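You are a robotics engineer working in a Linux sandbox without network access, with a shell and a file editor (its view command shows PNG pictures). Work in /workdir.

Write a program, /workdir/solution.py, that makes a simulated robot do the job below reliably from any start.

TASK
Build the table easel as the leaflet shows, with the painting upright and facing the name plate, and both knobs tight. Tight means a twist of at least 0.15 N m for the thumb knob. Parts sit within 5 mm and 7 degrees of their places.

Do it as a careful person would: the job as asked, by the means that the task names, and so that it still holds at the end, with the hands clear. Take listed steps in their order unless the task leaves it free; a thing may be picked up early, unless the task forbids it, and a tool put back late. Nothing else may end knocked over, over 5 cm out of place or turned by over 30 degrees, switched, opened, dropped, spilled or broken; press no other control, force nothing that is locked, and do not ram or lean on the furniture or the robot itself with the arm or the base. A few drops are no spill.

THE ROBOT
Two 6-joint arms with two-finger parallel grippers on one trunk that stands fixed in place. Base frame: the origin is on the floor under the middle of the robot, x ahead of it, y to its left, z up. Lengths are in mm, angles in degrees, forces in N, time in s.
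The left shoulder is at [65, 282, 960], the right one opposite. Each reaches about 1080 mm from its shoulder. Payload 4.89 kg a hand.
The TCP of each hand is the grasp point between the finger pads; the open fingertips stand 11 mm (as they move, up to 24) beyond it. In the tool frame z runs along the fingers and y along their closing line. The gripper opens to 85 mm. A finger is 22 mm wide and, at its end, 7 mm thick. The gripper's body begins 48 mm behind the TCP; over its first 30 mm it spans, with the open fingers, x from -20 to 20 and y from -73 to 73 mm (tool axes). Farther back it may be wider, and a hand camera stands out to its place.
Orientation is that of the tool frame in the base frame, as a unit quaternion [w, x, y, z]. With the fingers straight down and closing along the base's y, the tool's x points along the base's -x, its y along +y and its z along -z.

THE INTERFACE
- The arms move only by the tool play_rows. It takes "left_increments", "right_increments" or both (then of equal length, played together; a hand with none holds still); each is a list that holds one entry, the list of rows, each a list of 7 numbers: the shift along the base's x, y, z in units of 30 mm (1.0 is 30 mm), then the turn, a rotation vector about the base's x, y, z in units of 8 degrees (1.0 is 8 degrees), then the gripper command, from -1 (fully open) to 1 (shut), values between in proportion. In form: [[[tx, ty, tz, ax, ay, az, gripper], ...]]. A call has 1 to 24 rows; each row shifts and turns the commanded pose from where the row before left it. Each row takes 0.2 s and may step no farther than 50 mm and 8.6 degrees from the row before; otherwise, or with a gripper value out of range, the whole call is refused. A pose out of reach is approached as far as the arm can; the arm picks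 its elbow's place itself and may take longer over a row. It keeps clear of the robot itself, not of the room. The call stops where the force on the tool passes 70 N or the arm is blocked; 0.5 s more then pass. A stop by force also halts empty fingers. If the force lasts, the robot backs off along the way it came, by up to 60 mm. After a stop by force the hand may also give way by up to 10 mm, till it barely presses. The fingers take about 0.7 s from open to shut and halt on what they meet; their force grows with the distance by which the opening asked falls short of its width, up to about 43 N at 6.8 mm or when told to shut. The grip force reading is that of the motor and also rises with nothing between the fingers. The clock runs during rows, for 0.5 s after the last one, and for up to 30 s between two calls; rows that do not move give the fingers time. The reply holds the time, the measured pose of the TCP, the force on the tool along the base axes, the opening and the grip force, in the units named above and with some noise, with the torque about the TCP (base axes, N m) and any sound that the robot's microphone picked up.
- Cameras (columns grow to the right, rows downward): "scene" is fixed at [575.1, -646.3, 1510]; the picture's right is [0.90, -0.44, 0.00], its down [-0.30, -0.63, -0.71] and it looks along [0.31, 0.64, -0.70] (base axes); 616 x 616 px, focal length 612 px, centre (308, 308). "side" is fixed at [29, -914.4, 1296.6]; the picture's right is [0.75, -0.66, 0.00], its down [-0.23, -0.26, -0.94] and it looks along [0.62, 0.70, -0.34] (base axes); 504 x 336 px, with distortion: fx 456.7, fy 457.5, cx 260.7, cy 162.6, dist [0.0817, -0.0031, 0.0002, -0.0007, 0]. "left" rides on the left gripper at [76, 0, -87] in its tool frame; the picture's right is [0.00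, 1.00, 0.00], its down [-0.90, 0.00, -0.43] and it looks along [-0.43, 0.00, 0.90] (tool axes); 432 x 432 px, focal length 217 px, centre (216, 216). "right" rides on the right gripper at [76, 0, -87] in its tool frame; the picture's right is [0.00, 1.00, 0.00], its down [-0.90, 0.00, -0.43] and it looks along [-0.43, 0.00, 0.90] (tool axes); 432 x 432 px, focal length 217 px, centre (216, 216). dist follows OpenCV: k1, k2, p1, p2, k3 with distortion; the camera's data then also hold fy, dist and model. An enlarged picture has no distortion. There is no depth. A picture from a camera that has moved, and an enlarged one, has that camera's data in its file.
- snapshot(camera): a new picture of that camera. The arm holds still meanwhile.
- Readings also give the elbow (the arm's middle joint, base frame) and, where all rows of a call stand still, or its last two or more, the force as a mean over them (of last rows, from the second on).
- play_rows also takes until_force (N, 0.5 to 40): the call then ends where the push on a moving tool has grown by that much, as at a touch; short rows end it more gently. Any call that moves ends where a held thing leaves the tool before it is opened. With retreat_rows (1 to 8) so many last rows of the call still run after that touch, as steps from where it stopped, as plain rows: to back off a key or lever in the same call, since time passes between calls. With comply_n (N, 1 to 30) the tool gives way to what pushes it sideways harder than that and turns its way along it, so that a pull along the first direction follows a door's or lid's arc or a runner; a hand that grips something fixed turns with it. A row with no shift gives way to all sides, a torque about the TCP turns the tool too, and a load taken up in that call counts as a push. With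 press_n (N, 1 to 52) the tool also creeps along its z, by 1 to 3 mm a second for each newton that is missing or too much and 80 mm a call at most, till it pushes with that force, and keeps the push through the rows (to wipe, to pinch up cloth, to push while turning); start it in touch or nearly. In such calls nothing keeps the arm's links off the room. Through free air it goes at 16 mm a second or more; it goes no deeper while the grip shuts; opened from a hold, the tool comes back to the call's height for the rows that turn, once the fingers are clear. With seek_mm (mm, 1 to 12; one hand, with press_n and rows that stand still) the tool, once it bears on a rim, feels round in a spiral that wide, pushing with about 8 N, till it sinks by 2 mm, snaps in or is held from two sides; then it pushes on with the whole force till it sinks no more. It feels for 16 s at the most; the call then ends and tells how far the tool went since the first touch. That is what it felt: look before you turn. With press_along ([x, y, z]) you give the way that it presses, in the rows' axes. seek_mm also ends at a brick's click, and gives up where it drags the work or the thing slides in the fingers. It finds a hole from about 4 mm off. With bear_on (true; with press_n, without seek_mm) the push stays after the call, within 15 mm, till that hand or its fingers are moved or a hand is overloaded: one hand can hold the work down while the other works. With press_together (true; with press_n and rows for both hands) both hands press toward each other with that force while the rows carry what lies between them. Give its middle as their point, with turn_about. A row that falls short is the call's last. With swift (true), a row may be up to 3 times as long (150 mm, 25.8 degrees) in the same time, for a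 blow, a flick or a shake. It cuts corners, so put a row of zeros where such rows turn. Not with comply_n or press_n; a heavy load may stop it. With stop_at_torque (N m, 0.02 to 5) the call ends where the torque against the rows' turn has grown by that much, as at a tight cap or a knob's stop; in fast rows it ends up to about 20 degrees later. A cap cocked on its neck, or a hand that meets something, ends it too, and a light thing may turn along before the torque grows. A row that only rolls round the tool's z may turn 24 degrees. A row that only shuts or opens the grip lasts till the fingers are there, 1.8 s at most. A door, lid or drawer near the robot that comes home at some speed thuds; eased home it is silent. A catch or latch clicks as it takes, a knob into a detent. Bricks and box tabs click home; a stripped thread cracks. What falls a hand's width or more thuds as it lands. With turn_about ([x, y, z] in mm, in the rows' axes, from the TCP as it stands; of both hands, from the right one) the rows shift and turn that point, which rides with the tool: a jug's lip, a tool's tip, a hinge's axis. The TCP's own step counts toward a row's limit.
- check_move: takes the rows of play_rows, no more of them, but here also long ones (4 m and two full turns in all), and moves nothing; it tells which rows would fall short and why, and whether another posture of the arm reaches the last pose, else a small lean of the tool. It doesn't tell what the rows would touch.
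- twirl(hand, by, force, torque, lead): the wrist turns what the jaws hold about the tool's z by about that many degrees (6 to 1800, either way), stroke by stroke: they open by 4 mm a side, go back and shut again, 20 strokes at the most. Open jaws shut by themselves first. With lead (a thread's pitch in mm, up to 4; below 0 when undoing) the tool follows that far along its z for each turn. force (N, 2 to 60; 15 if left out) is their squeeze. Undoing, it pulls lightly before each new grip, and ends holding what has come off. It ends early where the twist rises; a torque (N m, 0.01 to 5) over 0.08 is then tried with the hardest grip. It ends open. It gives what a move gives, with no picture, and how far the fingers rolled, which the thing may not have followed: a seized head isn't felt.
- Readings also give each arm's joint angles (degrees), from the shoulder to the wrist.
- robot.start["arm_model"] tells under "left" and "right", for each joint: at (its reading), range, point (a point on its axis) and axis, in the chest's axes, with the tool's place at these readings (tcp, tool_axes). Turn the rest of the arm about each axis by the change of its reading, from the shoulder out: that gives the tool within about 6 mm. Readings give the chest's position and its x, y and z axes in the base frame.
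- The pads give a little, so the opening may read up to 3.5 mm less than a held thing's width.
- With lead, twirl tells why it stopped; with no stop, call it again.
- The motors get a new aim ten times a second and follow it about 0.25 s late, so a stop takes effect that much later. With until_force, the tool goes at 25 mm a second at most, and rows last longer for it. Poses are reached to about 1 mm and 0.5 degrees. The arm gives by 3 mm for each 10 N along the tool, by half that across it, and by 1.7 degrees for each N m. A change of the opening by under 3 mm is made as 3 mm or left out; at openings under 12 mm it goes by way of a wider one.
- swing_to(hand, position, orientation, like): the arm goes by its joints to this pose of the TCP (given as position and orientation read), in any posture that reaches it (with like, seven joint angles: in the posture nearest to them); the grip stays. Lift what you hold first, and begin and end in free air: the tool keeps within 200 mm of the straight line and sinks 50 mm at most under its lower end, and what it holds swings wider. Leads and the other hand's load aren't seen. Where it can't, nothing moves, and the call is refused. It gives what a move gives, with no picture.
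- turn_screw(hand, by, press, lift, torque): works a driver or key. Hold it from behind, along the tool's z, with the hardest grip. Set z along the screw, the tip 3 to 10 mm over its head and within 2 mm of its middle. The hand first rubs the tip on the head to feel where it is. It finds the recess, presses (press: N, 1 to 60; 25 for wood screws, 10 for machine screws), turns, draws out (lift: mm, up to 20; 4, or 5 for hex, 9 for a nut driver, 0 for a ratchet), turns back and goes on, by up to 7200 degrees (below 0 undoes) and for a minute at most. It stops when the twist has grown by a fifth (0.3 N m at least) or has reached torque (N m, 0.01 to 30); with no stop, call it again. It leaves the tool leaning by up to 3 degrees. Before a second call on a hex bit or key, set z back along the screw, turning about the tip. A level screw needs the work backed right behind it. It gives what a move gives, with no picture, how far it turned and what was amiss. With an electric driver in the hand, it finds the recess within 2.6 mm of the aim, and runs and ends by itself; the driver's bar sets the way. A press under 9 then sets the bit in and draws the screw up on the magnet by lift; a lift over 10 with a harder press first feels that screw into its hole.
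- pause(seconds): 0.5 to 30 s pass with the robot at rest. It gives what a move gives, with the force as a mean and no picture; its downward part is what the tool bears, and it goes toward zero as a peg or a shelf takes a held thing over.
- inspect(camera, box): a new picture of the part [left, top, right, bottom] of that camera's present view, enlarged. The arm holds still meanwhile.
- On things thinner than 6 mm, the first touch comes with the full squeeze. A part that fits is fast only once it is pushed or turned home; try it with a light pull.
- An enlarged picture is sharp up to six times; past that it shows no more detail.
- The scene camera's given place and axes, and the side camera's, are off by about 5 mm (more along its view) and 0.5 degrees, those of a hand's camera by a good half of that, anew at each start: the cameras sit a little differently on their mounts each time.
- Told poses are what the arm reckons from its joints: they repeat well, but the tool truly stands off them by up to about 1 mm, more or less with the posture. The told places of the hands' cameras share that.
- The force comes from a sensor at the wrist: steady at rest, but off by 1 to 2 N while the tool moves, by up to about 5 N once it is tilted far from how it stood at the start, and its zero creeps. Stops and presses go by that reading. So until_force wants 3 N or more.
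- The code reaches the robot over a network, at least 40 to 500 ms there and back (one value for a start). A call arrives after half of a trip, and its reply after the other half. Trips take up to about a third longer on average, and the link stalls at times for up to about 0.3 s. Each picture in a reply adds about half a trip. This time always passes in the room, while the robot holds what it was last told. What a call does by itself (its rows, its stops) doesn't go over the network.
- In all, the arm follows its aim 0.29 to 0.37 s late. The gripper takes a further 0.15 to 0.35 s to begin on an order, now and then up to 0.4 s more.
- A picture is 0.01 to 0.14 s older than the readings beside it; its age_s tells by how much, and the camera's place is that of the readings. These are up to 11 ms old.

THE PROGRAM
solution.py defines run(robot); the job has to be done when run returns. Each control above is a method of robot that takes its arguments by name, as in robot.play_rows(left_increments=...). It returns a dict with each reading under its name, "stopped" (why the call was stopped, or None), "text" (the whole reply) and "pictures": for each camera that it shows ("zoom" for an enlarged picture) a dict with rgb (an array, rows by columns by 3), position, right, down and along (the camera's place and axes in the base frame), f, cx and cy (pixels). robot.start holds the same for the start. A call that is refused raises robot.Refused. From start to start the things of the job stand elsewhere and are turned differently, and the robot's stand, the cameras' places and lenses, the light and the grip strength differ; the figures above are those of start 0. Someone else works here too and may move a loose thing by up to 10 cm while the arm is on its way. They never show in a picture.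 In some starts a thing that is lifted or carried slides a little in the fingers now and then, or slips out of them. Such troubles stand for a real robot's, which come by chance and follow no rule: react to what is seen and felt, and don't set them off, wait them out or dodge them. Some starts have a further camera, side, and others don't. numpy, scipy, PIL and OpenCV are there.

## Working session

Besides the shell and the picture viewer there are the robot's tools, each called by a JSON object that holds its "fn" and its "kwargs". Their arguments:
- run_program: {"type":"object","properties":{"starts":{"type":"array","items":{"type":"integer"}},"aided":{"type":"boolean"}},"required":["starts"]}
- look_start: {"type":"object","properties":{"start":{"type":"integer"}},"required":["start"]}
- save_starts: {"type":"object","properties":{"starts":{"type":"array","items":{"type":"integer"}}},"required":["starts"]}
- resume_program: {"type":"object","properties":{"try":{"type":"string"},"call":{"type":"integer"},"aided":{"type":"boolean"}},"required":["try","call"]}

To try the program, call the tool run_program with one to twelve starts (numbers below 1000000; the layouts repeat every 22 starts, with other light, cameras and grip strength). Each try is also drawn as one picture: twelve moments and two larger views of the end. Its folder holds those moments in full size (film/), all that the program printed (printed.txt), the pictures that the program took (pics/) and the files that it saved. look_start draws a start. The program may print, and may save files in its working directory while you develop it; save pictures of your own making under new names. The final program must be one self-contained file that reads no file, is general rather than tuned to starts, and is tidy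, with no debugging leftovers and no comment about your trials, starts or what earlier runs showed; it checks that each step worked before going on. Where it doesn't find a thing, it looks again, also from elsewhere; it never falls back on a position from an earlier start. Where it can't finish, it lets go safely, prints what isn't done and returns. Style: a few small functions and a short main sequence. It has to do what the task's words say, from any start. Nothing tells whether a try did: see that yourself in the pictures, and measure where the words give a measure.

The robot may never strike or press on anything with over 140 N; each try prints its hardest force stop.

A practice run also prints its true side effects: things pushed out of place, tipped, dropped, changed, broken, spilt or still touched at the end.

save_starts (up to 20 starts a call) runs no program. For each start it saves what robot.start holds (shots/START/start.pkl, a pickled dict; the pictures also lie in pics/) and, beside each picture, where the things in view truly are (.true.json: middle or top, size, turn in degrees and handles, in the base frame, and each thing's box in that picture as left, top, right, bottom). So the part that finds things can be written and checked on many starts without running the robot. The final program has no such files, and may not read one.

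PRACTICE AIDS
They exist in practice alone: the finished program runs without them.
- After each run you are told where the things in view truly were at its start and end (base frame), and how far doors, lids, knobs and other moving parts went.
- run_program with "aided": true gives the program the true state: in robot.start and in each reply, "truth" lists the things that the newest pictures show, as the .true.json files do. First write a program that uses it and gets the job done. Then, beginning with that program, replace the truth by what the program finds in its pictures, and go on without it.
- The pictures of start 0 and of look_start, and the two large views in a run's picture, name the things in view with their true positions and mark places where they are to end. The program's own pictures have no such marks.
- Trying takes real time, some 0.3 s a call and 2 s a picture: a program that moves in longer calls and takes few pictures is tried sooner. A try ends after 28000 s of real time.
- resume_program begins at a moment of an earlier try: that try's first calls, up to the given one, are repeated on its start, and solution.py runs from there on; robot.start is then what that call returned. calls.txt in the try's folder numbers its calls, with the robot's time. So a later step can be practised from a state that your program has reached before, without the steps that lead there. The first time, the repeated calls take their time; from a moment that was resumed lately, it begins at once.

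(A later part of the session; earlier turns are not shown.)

{"fn": "run_program", "kwargs": {"starts": [199,200,201,202,203,204]}}

```text
start 199: the program ran to its end; ended at 924 s after 357 calls; force stops 0; side effects: none; picture: runs/043_start199/film.png
truly, at the start (base frame, mm): easel base middle [864.0, 183.0, 755.0], turned 180.0 degrees; easel post middle [876.0, 416.0, 839.0], turned -85.0 degrees; collar middle [956.0, 352.0, 750.0], turned 113.0 degrees; easel post middle [886.0, 307.0, 839.0], turned -85.0 degrees; collar middle [721.0, 305.0, 750.0], turned 60.0 degrees; easel ledge middle [696.0, 137.0, 749.0], turned -88.0 degrees; panel painting middle [894.0, -77.0, 791.0], turned -79.0 degrees; clamp bar middle [686.0, 487.0, 748.0], turned 80.0 degrees; top rail middle [632.0, 127.0, 746.0], turned 92.0 degrees; sun crest middle [881.0, 361.0, 787.0], turned -85.0 degrees; stamped name plate middle [826.0, -90.0, 765.0], turned -79.0 degrees; thumb knob middle [700.0, -38.0, 750.0], turned -98.0 degrees; thumb knob middle [884.0, -252.0, 750.0], turned -74.0 degrees; panel block middle [860.0, -83.0, 749.0], turned -79.0 degrees
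truly, at the end (base frame, mm): easel base middle [724.0, 143.0, 755.0], turned 138.0 degrees; easel post middle [785.0, 80.0, 839.0], turned -134.0 degrees; collar middle [785.0, 80.0, 780.0], turned -132.0 degrees; easel post middle [654.0, 196.0, 839.0], turned -132.0 degrees; collar middle [654.0, 197.0, 780.0], turned 47.0 degrees; easel ledge middle [720.0, 138.0, 799.0], turned -42.0 degrees; panel painting middle [719.0, 138.0, 841.0], turned 139.0 degrees; clamp bar middle [720.0, 138.0, 885.0], turned -42.0 degrees; top rail middle [720.0, 138.0, 918.0], turned -42.0 degrees; sun crest middle [721.0, 139.0, 945.0], turned 138.0 degrees; stamped name plate middle [749.0, 171.0, 777.0], turned 138.0 degrees; thumb knob middle [654.0, 196.0, 934.0], turned -156.0 degrees; thumb knob middle [785.0, 80.0, 934.0], turned -149.0 degrees
The easel is built.

start 200: the program ran to its end; ended at 932 s after 351 calls; force stops 0; side effects: none; picture: runs/043_start200/film.png
truly, at the start (base frame, mm): easel base middle [846.0, 145.0, 755.0], turned -52.0 degrees; easel post middle [980.0, 457.0, 839.0], turned -104.0 degrees; collar middle [701.0, 347.0, 750.0], turned -126.0 degrees; easel post middle [954.0, 350.0, 839.0], turned -104.0 degrees; collar middle [619.0, 174.0, 750.0], turned 65.0 degrees; easel ledge middle [686.0, 170.0, 749.0], turned -95.0 degrees; panel painting middle [857.0, -151.0, 791.0], turned -116.0 degrees; clamp bar middle [810.0, 491.0, 748.0], turned 86.0 degrees; top rail middle [666.0, -136.0, 746.0], turned 107.0 degrees; sun crest middle [967.0, 404.0, 787.0], turned -104.0 degrees; stamped name plate middle [794.0, -121.0, 765.0], turned -116.0 degrees; thumb knob middle [987.0, -85.0, 750.0], turned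 -134.0 degrees; thumb knob middle [821.0, -312.0, 750.0], turned 45.0 degrees; panel block middle [826.0, -136.0, 749.0], turned -116.0 degrees
truly, at the end (base frame, mm): easel base middle [741.0, 80.0, 755.0], turned -68.0 degrees; easel post middle [780.0, 1.0, 839.0], turned -70.0 degrees; collar middle [780.0, 1.0, 780.0], turned -159.0 degrees; easel post middle [714.0, 164.0, 839.0], turned -70.0 degrees; collar middle [714.0, 164.0, 780.0], turned 112.0 degrees; easel ledge middle [747.0, 83.0, 799.0], turned 112.0 degrees; panel painting middle [747.0, 83.0, 841.0], turned -68.0 degrees; clamp bar middle [747.0, 83.0, 885.0], turned -68.0 degrees; top rail middle [747.0, 82.0, 918.0], turned 112.0 degrees; sun crest middle [746.0, 82.0, 945.0], turned 113.0 degrees; stamped name plate middle [706.0, 67.0, 777.0], turned -68.0 degrees; thumb knob middle [780.0, 1.0, 934.0], turned 132.0 degrees; thumb knob middle [714.0, 164.0, 934.0], turned 130.0 degrees
The easel is built.

start 201: the program ran to its end; ended at 1236 s after 401 calls; force stops 0; side effects: none; picture: runs/043_start201/film.png
truly, at the start (base frame, mm): easel base middle [811.0, 48.0, 755.0], turned -77.0 degrees; easel post middle [911.0, 403.0, 839.0], turned -96.0 degrees; collar middle [713.0, 397.0, 750.0], turned -68.0 degrees; easel post middle [899.0, 293.0, 839.0], turned -96.0 degrees; collar middle [701.0, 260.0, 750.0], turned -85.0 degrees; easel ledge middle [1006.0, -2.0, 749.0], turned 100.0 degrees; panel painting middle [895.0, -189.0, 791.0], turned -90.0 degrees; clamp bar middle [825.0, 488.0, 748.0], turned 8.0 degrees; top rail middle [732.0, -206.0, 746.0], turned 110.0 degrees; sun crest middle [905.0, 348.0, 787.0], turned -96.0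 degrees; stamped name plate middle [825.0, -189.0, 765.0], turned -90.0 degrees; thumb knob middle [969.0, -284.0, 750.0], turned 154.0 degrees; thumb knob middle [683.0, -399.0, 750.0], turned 11.0 degrees; panel block middle [860.0, -189.0, 749.0], turned -90.0 degrees; post block middle [905.0, 348.0, 753.0], turned -96.0 degrees
truly, at the end (base frame, mm): easel base middle [724.0, 41.0, 755.0], turned -79.0 degrees; easel post middle [714.0, 128.0, 839.0], turned -82.0 degrees; collar middle [747.0, -44.0, 780.0], turned -79.0 degrees; easel post middle [747.0, -45.0, 839.0], turned -81.0 degrees; collar middle [714.0, 128.0, 780.0], turned -79.0 degrees; easel ledge middle [731.0, 42.0, 799.0], turned -79.0 degrees; panel painting middle [731.0, 43.0, 841.0], turned -79.0 degrees; clamp bar middle [731.0, 42.0, 885.0], turned -79.0 degrees; top rail middle [731.0, 43.0, 918.0], turned -78.0 degrees; sun crest middle [730.0, 42.0, 945.0], turned 102.0 degrees; stamped name plate middle [687.0, 34.0, 777.0], turned -79.0 degrees; thumb knob middle [714.0, 128.0, 934.0], turned -133.0 degrees; thumb knob middle [747.0, -45.0, 934.0], turned 78.0 degrees
Trying again: the painting slipped in the fingers.
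The easel is built.

start 202: the program ran to its end; ended at 923 s after 353 calls; force stops 0; side effects: none; picture: runs/043_start202/film.png
truly, at the start (base frame, mm): easel base middle [916.0, 110.0, 755.0], turned 101.0 degrees; easel post middle [833.0, 411.0, 839.0], turned -75.0 degrees; collar middle [947.0, 480.0, 750.0], turned 148.0 degrees; easel post middle [861.0, 305.0, 839.0], turned -75.0 degrees; collar middle [953.0, 353.0, 750.0], turned -22.0 degrees; easel ledge middle [751.0, 100.0, 749.0], turned -107.0 degrees; panel painting middle [866.0, -118.0, 791.0], turned -62.0 degrees; clamp bar middle [692.0, 345.0, 748.0], turned 114.0 degrees; top rail middle [680.0, -212.0, 746.0], turned 98.0 degrees; sun crest middle [847.0, 358.0, 787.0], turned -75.0 degrees; stamped name plate middle [804.0, -151.0, 765.0], turned -62.0 degrees; thumb knob middle [988.0, -136.0, 750.0], turned -94.0 degrees; thumb knob middle [833.0, -302.0, 750.0], turned 171.0 degrees; panel block middle [835.0, -135.0, 749.0], turned -62.0 degrees
truly, at the end (base frame, mm): easel base middle [721.0, 102.0, 755.0], turned 129.0 degrees; easel post middle [661.0, 166.0, 839.0], turned -142.0 degrees; collar middle [661.0, 166.0, 780.0], turned 129.0 degrees; easel post middle [771.0, 30.0, 839.0], turned -143.0 degrees; collar middle [771.0, 29.0, 780.0], turned 38.0 degrees; easel ledge middle [716.0, 98.0, 799.0], turned 129.0 degrees; panel painting middle [716.0, 98.0, 841.0], turned 129.0 degrees; clamp bar middle [716.0, 98.0, 885.0], turned 129.0 degrees; top rail middle [716.0, 98.0, 918.0], turned 130.0 degrees; sun crest middle [716.0, 97.0, 945.0], turned -50.0 degrees; stamped name plate middle [750.0, 125.0, 777.0], turned 129.0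 degrees; thumb knob middle [771.0, 30.0, 934.0], turned 177.0 degrees; thumb knob middle [661.0, 166.0, 934.0], turned 78.0 degrees
The easel is built.

start 203: the program ran to its end; ended at 1026 s after 387 calls; force stops 0; side effects: none; picture: runs/043_start203/film.png
truly, at the start (base frame, mm): easel base middle [883.0, 46.0, 755.0], turned -62.0 degrees; easel post middle [945.0, 414.0, 839.0], turned -75.0 degrees; collar middle [629.0, 138.0, 750.0], turned 141.0 degrees; easel post middle [974.0, 308.0, 839.0], turned -75.0 degrees; collar middle [767.0, 349.0, 750.0], turned 90.0 degrees; easel ledge middle [712.0, 118.0, 749.0], turned -79.0 degrees; panel painting middle [886.0, -222.0, 791.0], turned -77.0 degrees; clamp bar middle [897.0, 225.0, 748.0], turned -175.0 degrees; top rail middle [677.0, -199.0, 746.0], turned 112.0 degrees; sun crest middle [960.0, 361.0, 787.0], turned -75.0 degrees; stamped name plate middle [818.0, -238.0, 765.0], turned -77.0 degrees; thumb knob middle [958.0, -214.0, 750.0], turned -41.0 degrees; thumb knob middle [767.0, -388.0, 750.0], turned -5.0 degrees; post block middle [960.0, 361.0, 753.0], turned -75.0 degrees; panel block middle [852.0, -230.0, 749.0], turned -77.0 degrees
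truly, at the end (base frame, mm): easel base middle [761.0, -1.0, 755.0], turned -62.0 degrees; easel post middle [809.0, -75.0, 839.0], turned -154.0 degrees; collar middle [809.0, -75.0, 780.0], turned 118.0 degrees; easel post middle [726.0, 80.0, 839.0], turned -64.0 degrees; collar middle [726.0, 80.0, 780.0], turned 117.0 degrees; easel ledge middle [767.0, 2.0, 799.0], turned -62.0 degrees; panel painting middle [767.0, 2.0, 841.0], turned -62.0 degrees; clamp bar middle [767.0, 2.0, 885.0], turned 118.0 degrees; top rail middle [767.0, 3.0, 918.0], turned 119.0 degrees; sun crest middle [767.0, 3.0, 945.0], turned -61.0 degrees; stamped name plate middle [728.0, -18.0, 777.0], turned -62.0 degrees; thumb knob middle [726.0, 80.0, 934.0], turned -130.0 degrees; thumb knob middle [809.0, -75.0, 934.0], turned -116.0 degrees
The easel is built.

start 204: the program ran to its end; ended at 999 s after 370 calls; force stops 0; side effects: none; picture: runs/043_start204/film.png
truly, at the start (base frame, mm): easel base middle [864.0, -64.0, 755.0], turned -83.0 degrees; easel post middle [875.0, 229.0, 839.0], turned -98.0 degrees; collar middle [969.0, -43.0, 750.0], turned 66.0 degrees; easel post middle [860.0, 120.0, 839.0], turned -98.0 degrees; collar middle [963.0, 116.0, 750.0], turned -137.0 degrees; easel ledge middle [725.0, 23.0, 749.0], turned 76.0 degrees; panel painting middle [952.0, -378.0, 791.0], turned -86.0 degrees; clamp bar middle [774.0, 275.0, 748.0], turned -102.0 degrees; top rail middle [736.0, -295.0, 746.0], turned 43.0 degrees; sun crest middle [867.0, 175.0, 787.0], turned -98.0 degrees; stamped name plate middle [883.0, -383.0, 765.0], turned -86.0 degrees; thumb knob middle [682.0, -534.0, 750.0], turned -170.0 degrees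; thumb knob middle [891.0, -242.0, 750.0], turned -90.0 degrees; panel block middle [917.0, -380.0, 749.0], turned -86.0 degrees; post block middle [867.0, 175.0, 753.0], turned -98.0 degrees
truly, at the end (base frame, mm): easel base middle [723.0, -20.0, 755.0], turned -81.0 degrees; easel post middle [744.0, -106.0, 839.0], turned -83.0 degrees; collar middle [744.0, -106.0, 780.0], turned 8.0 degrees; easel post middle [716.0, 68.0, 839.0], turned -84.0 degrees; collar middle [716.0, 68.0, 780.0], turned -81.0 degrees; easel ledge middle [730.0, -19.0, 799.0], turned -81.0 degrees; panel painting middle [730.0, -19.0, 841.0], turned -81.0 degrees; clamp bar middle [730.0, -18.0, 885.0], turned 99.0 degrees; top rail middle [730.0, -18.0, 918.0], turned 99.0 degrees; sun crest middle [730.0, -19.0, 945.0], turned -80.0 degrees; stamped name plate middle [687.0, -26.0, 777.0], turned -81.0 degrees; thumb knob middle [744.0, -106.0, 934.0], turned -69.0 degrees; thumb knob middle [716.0, 68.0, 934.0], turned -48.0 degrees
The easel is built.
```

View /workdir/runs/043_start201/film.png

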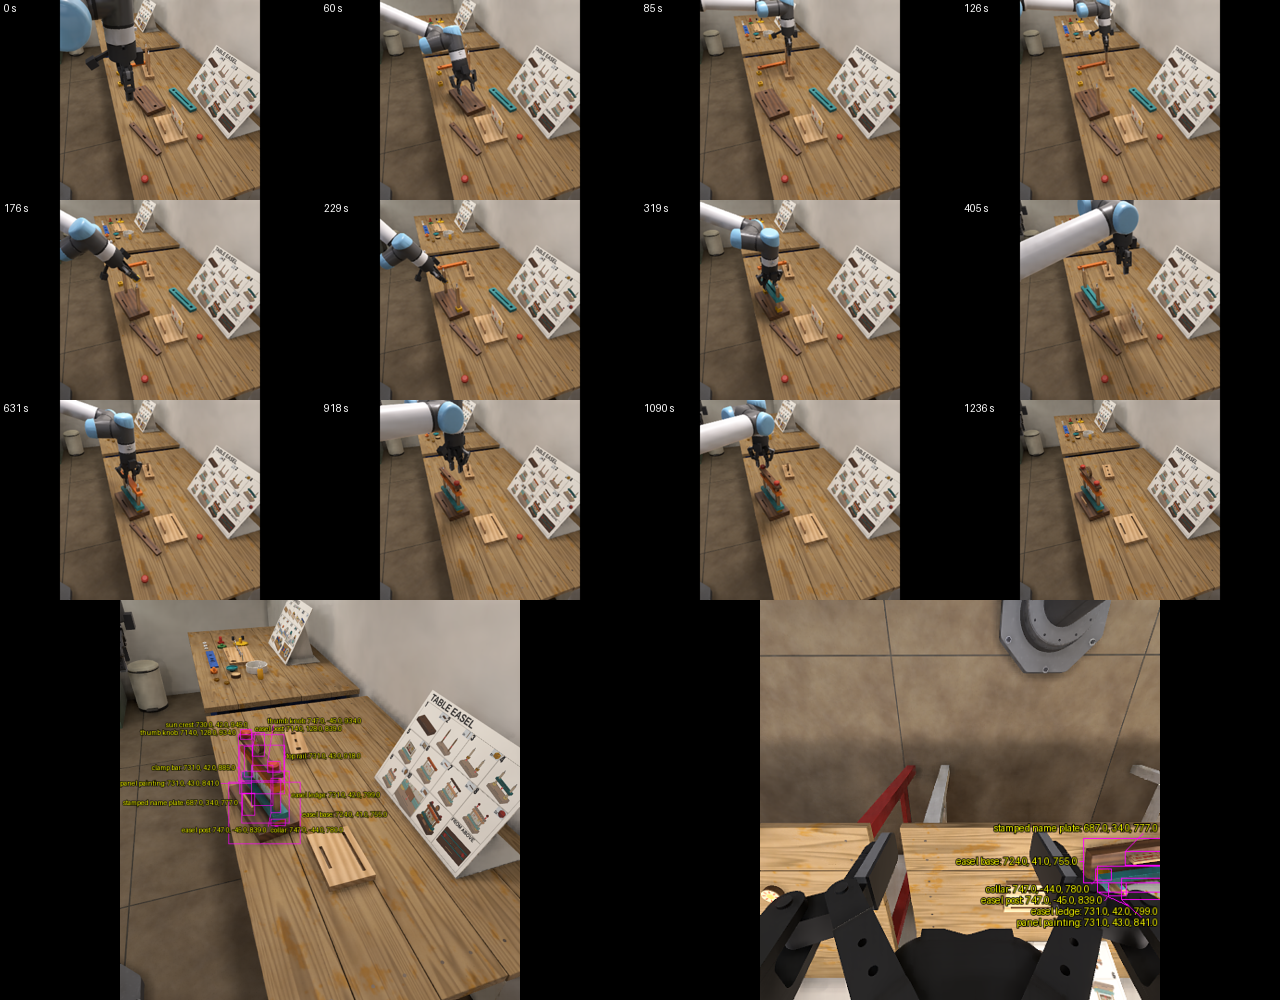

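{"fn": "run_program", "kwargs": {"starts": [205,206,207,208]}}

```text
start 205: the program ran to its end; ended at 897 s after 356 calls; force stops 0; side effects: none; picture: runs/044_start205/film.png
truly, at the start (base frame, mm): easel base middle [907.0, 79.0, 755.0], turned -97.0 degrees; easel post middle [982.0, 405.0, 839.0], turned -117.0 degrees; collar middle [697.0, 11.0, 750.0], turned -169.0 degrees; easel post middle [931.0, 307.0, 839.0], turned -117.0 degrees; collar middle [704.0, 220.0, 750.0], turned 97.0 degrees; easel ledge middle [766.0, 158.0, 749.0], turned -91.0 degrees; panel painting middle [966.0, -211.0, 791.0], turned -116.0 degrees; clamp bar middle [700.0, 403.0, 748.0], turned 89.0 degrees; top rail middle [685.0, -197.0, 746.0], turned 126.0 degrees; sun crest middle [957.0, 356.0, 787.0], turned -117.0 degrees; stamped name plate middle [903.0, -180.0, 765.0], turned -116.0 degrees; thumb knob middle [813.0, -252.0, 750.0], turned -73.0 degrees; thumb knob middle [676.0, -415.0, 750.0], turned 129.0 degrees; post block middle [957.0, 356.0, 753.0], turned -117.0 degrees
truly, at the end (base frame, mm): easel base middle [785.0, 42.0, 755.0], turned -71.0 degrees; easel post middle [762.0, 127.0, 839.0], turned -73.0 degrees; collar middle [762.0, 127.0, 780.0], turned -161.0 degrees; easel post middle [821.0, -39.0, 839.0], turned -73.0 degrees; collar middle [821.0, -39.0, 780.0], turned 110.0 degrees; easel ledge middle [792.0, 44.0, 799.0], turned 110.0 degrees; panel painting middle [792.0, 44.0, 841.0], turned -70.0 degrees; clamp bar middle [792.0, 44.0, 885.0], turned -71.0 degrees; top rail middle [791.0, 44.0, 918.0], turned 110.0 degrees; sun crest middle [792.0, 45.0, 945.0], turned 110.0 degrees; stamped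 name plate middle [750.0, 29.0, 777.0], turned -71.0 degrees; thumb knob middle [763.0, 126.0, 934.0], turned -137.0 degrees; thumb knob middle [821.0, -39.0, 934.0], turned 22.0 degrees
The easel is built.

start 206: the program ran to its end; ended at 899 s after 322 calls; force stops 0; side effects: none; picture: runs/044_start206/film.png
truly, at the start (base frame, mm): easel base middle [884.0, 94.0, 755.0], turned -159.0 degrees; easel post middle [871.0, 381.0, 839.0], turned -68.0 degrees; collar middle [621.0, 164.0, 750.0], turned -175.0 degrees; easel post middle [913.0, 279.0, 839.0], turned -68.0 degrees; collar middle [766.0, 312.0, 750.0], turned -168.0 degrees; easel ledge middle [683.0, -10.0, 749.0], turned -95.0 degrees; panel painting middle [898.0, -227.0, 791.0], turned -96.0 degrees; clamp bar middle [701.0, 331.0, 748.0], turned -93.0 degrees; top rail middle [667.0, -347.0, 746.0], turned -116.0 degrees; sun crest middle [892.0, 330.0, 787.0], turned -68.0 degrees; stamped name plate middle [829.0, -220.0, 765.0], turned -96.0 degrees; thumb knob middle [859.0, -46.0, 750.0], turned -12.0 degrees; thumb knob middle [643.0, -202.0, 750.0], turned 88.0 degrees; post block middle [892.0, 330.0, 753.0], turned -68.0 degrees; panel block middle [863.0, -223.0, 749.0], turned -96.0 degrees
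truly, at the end (base frame, mm): easel base middle [704.0, -21.0, 755.0], turned -117.0 degrees; easel post middle [670.0, -102.0, 839.0], turned -119.0 degrees; collar middle [670.0, -102.0, 780.0], turned 152.0 degrees; easel post middle [750.0, 54.0, 839.0], turned -120.0 degrees; collar middle [750.0, 54.0, 780.0], turned 152.0 degrees; easel ledge middle [710.0, -24.0, 799.0], turned 63.0 degrees; panel painting middle [710.0, -24.0, 841.0], turned -117.0 degrees; clamp bar middle [710.0, -24.0, 885.0], turned -117.0 degrees; top rail middle [710.0, -24.0, 918.0], turned -117.0 degrees; sun crest middle [710.0, -23.0, 945.0], turned 63.0 degrees; stamped name plate middle [671.0, -4.0, 777.0], turned -118.0 degrees; thumb knob middle [750.0, 54.0, 934.0], turned -12.0 degrees; thumb knob middle [670.0, -102.0, 934.0], turned 130.0 degrees
The easel is built.

start 207: the program ran to its end; ended at 1037 s after 364 calls; force stops 0; side effects: none; picture: runs/044_start207/film.png
truly, at the start (base frame, mm): easel base middle [793.0, -10.0, 755.0], turned 96.0 degrees; easel post middle [880.0, 315.0, 839.0], turned -107.0 degrees; collar middle [940.0, 36.0, 750.0], turned -105.0 degrees; easel post middle [848.0, 210.0, 839.0], turned -107.0 degrees; collar middle [908.0, 116.0, 750.0], turned -84.0 degrees; easel ledge middle [678.0, 24.0, 749.0], turned 92.0 degrees; panel painting middle [877.0, -259.0, 791.0], turned -86.0 degrees; clamp bar middle [731.0, 327.0, 748.0], turned -61.0 degrees; top rail middle [634.0, -288.0, 746.0], turned 85.0 degrees; sun crest middle [864.0, 263.0, 787.0], turned -107.0 degrees; stamped name plate middle [807.0, -264.0, 765.0], turned -86.0 degrees; thumb knob middle [994.0, -7.0, 750.0], turned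 174.0 degrees; thumb knob middle [689.0, -126.0, 750.0], turned -102.0 degrees; panel block middle [842.0, -261.0, 749.0], turned -86.0 degrees; post block middle [864.0, 263.0, 753.0], turned -107.0 degrees
truly, at the end (base frame, mm): easel base middle [741.0, 100.0, 755.0], turned 125.0 degrees; easel post middle [785.0, 24.0, 839.0], turned -148.0 degrees; collar middle [786.0, 24.0, 780.0], turned -145.0 degrees; easel post middle [684.0, 168.0, 839.0], turned -147.0 degrees; collar middle [685.0, 168.0, 780.0], turned -55.0 degrees; easel ledge middle [735.0, 96.0, 799.0], turned 125.0 degrees; panel painting middle [735.0, 96.0, 841.0], turned 125.0 degrees; clamp bar middle [735.0, 96.0, 885.0], turned -55.0 degrees; top rail middle [735.0, 97.0, 918.0], turned -55.0 degrees; sun crest middle [735.0, 97.0, 945.0], turned 125.0 degrees; stamped name plate middle [770.0, 121.0, 777.0], turned 125.0 degrees; thumb knob middle [785.0, 24.0, 934.0], turned 76.0 degrees; thumb knob middle [684.0, 168.0, 934.0], turned -166.0 degrees
Trying again: the ledge is not where it was.
The easel is built.

start 208: the program ran to its end; ended at 850 s after 332 calls; force stops 0; side effects: none; picture: runs/044_start208/film.png
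truly, at the start (base frame, mm): easel base middle [818.0, 20.0, 755.0], turned 175.0 degrees; easel post middle [805.0, 250.0, 839.0], turned -110.0 degrees; collar middle [934.0, 238.0, 750.0], turned 82.0 degrees; easel post middle [768.0, 146.0, 839.0], turned -110.0 degrees; collar middle [926.0, 441.0, 750.0], turned 56.0 degrees; easel ledge middle [631.0, 60.0, 749.0], turned 90.0 degrees; panel painting middle [925.0, -252.0, 791.0], turned -80.0 degrees; clamp bar middle [737.0, 419.0, 748.0], turned 40.0 degrees; top rail middle [658.0, -310.0, 746.0], turned 90.0 degrees; sun crest middle [787.0, 198.0, 787.0], turned -110.0 degrees; stamped name plate middle [856.0, -263.0, 765.0], turned -80.0 degrees; thumb knob middle [815.0, -447.0, 750.0], turned 53.0 degrees; thumb knob middle [759.0, -207.0, 750.0], turned 154.0 degrees; post block middle [787.0, 198.0, 753.0], turned -110.0 degrees; panel block middle [890.0, -257.0, 749.0], turned -80.0 degrees
truly, at the end (base frame, mm): easel base middle [721.0, -38.0, 755.0], turned 176.0 degrees; easel post middle [633.0, -39.0, 839.0], turned -95.0 degrees; collar middle [809.0, -51.0, 780.0], turned -4.0 degrees; easel post middle [809.0, -51.0, 839.0], turned -97.0 degrees; collar middle [633.0, -39.0, 780.0], turned 85.0 degrees; easel ledge middle [721.0, -45.0, 799.0], turned -4.0 degrees; panel painting middle [721.0, -45.0, 841.0], turned 176.0 degrees; clamp bar middle [721.0, -45.0, 885.0], turned -4.0 degrees; top rail middle [720.0, -45.0, 918.0], turned 177.0 degrees; sun crest middle [720.0, -45.0, 945.0], turned 177.0 degrees; stamped name plate middle [724.0, -1.0, 777.0], turned 176.0 degrees; thumb knob middle [809.0, -51.0, 934.0], turned 11.0 degrees; thumb knob middle [633.0, -39.0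, 934.0], turned 122.0 degrees
The easel is built.
```

```bash
cd /workdir; md5sum solution.py sol_v5.py; grep -nE "pickle|open\(.*['\"]|truth|DEV|print\(" solution.py
```

```text
10bf6cf3822d78ba7c32a4e523619ca9  solution.py
10bf6cf3822d78ba7c32a4e523619ca9  sol_v5.py
1963:            print(f'Trying again: {trouble}.')
1984:        print('The easel is built.')
1986:        print(f'Not done: {", ".join(name for name in SEATS if name not in cell.seated)} ({trouble}).')
```

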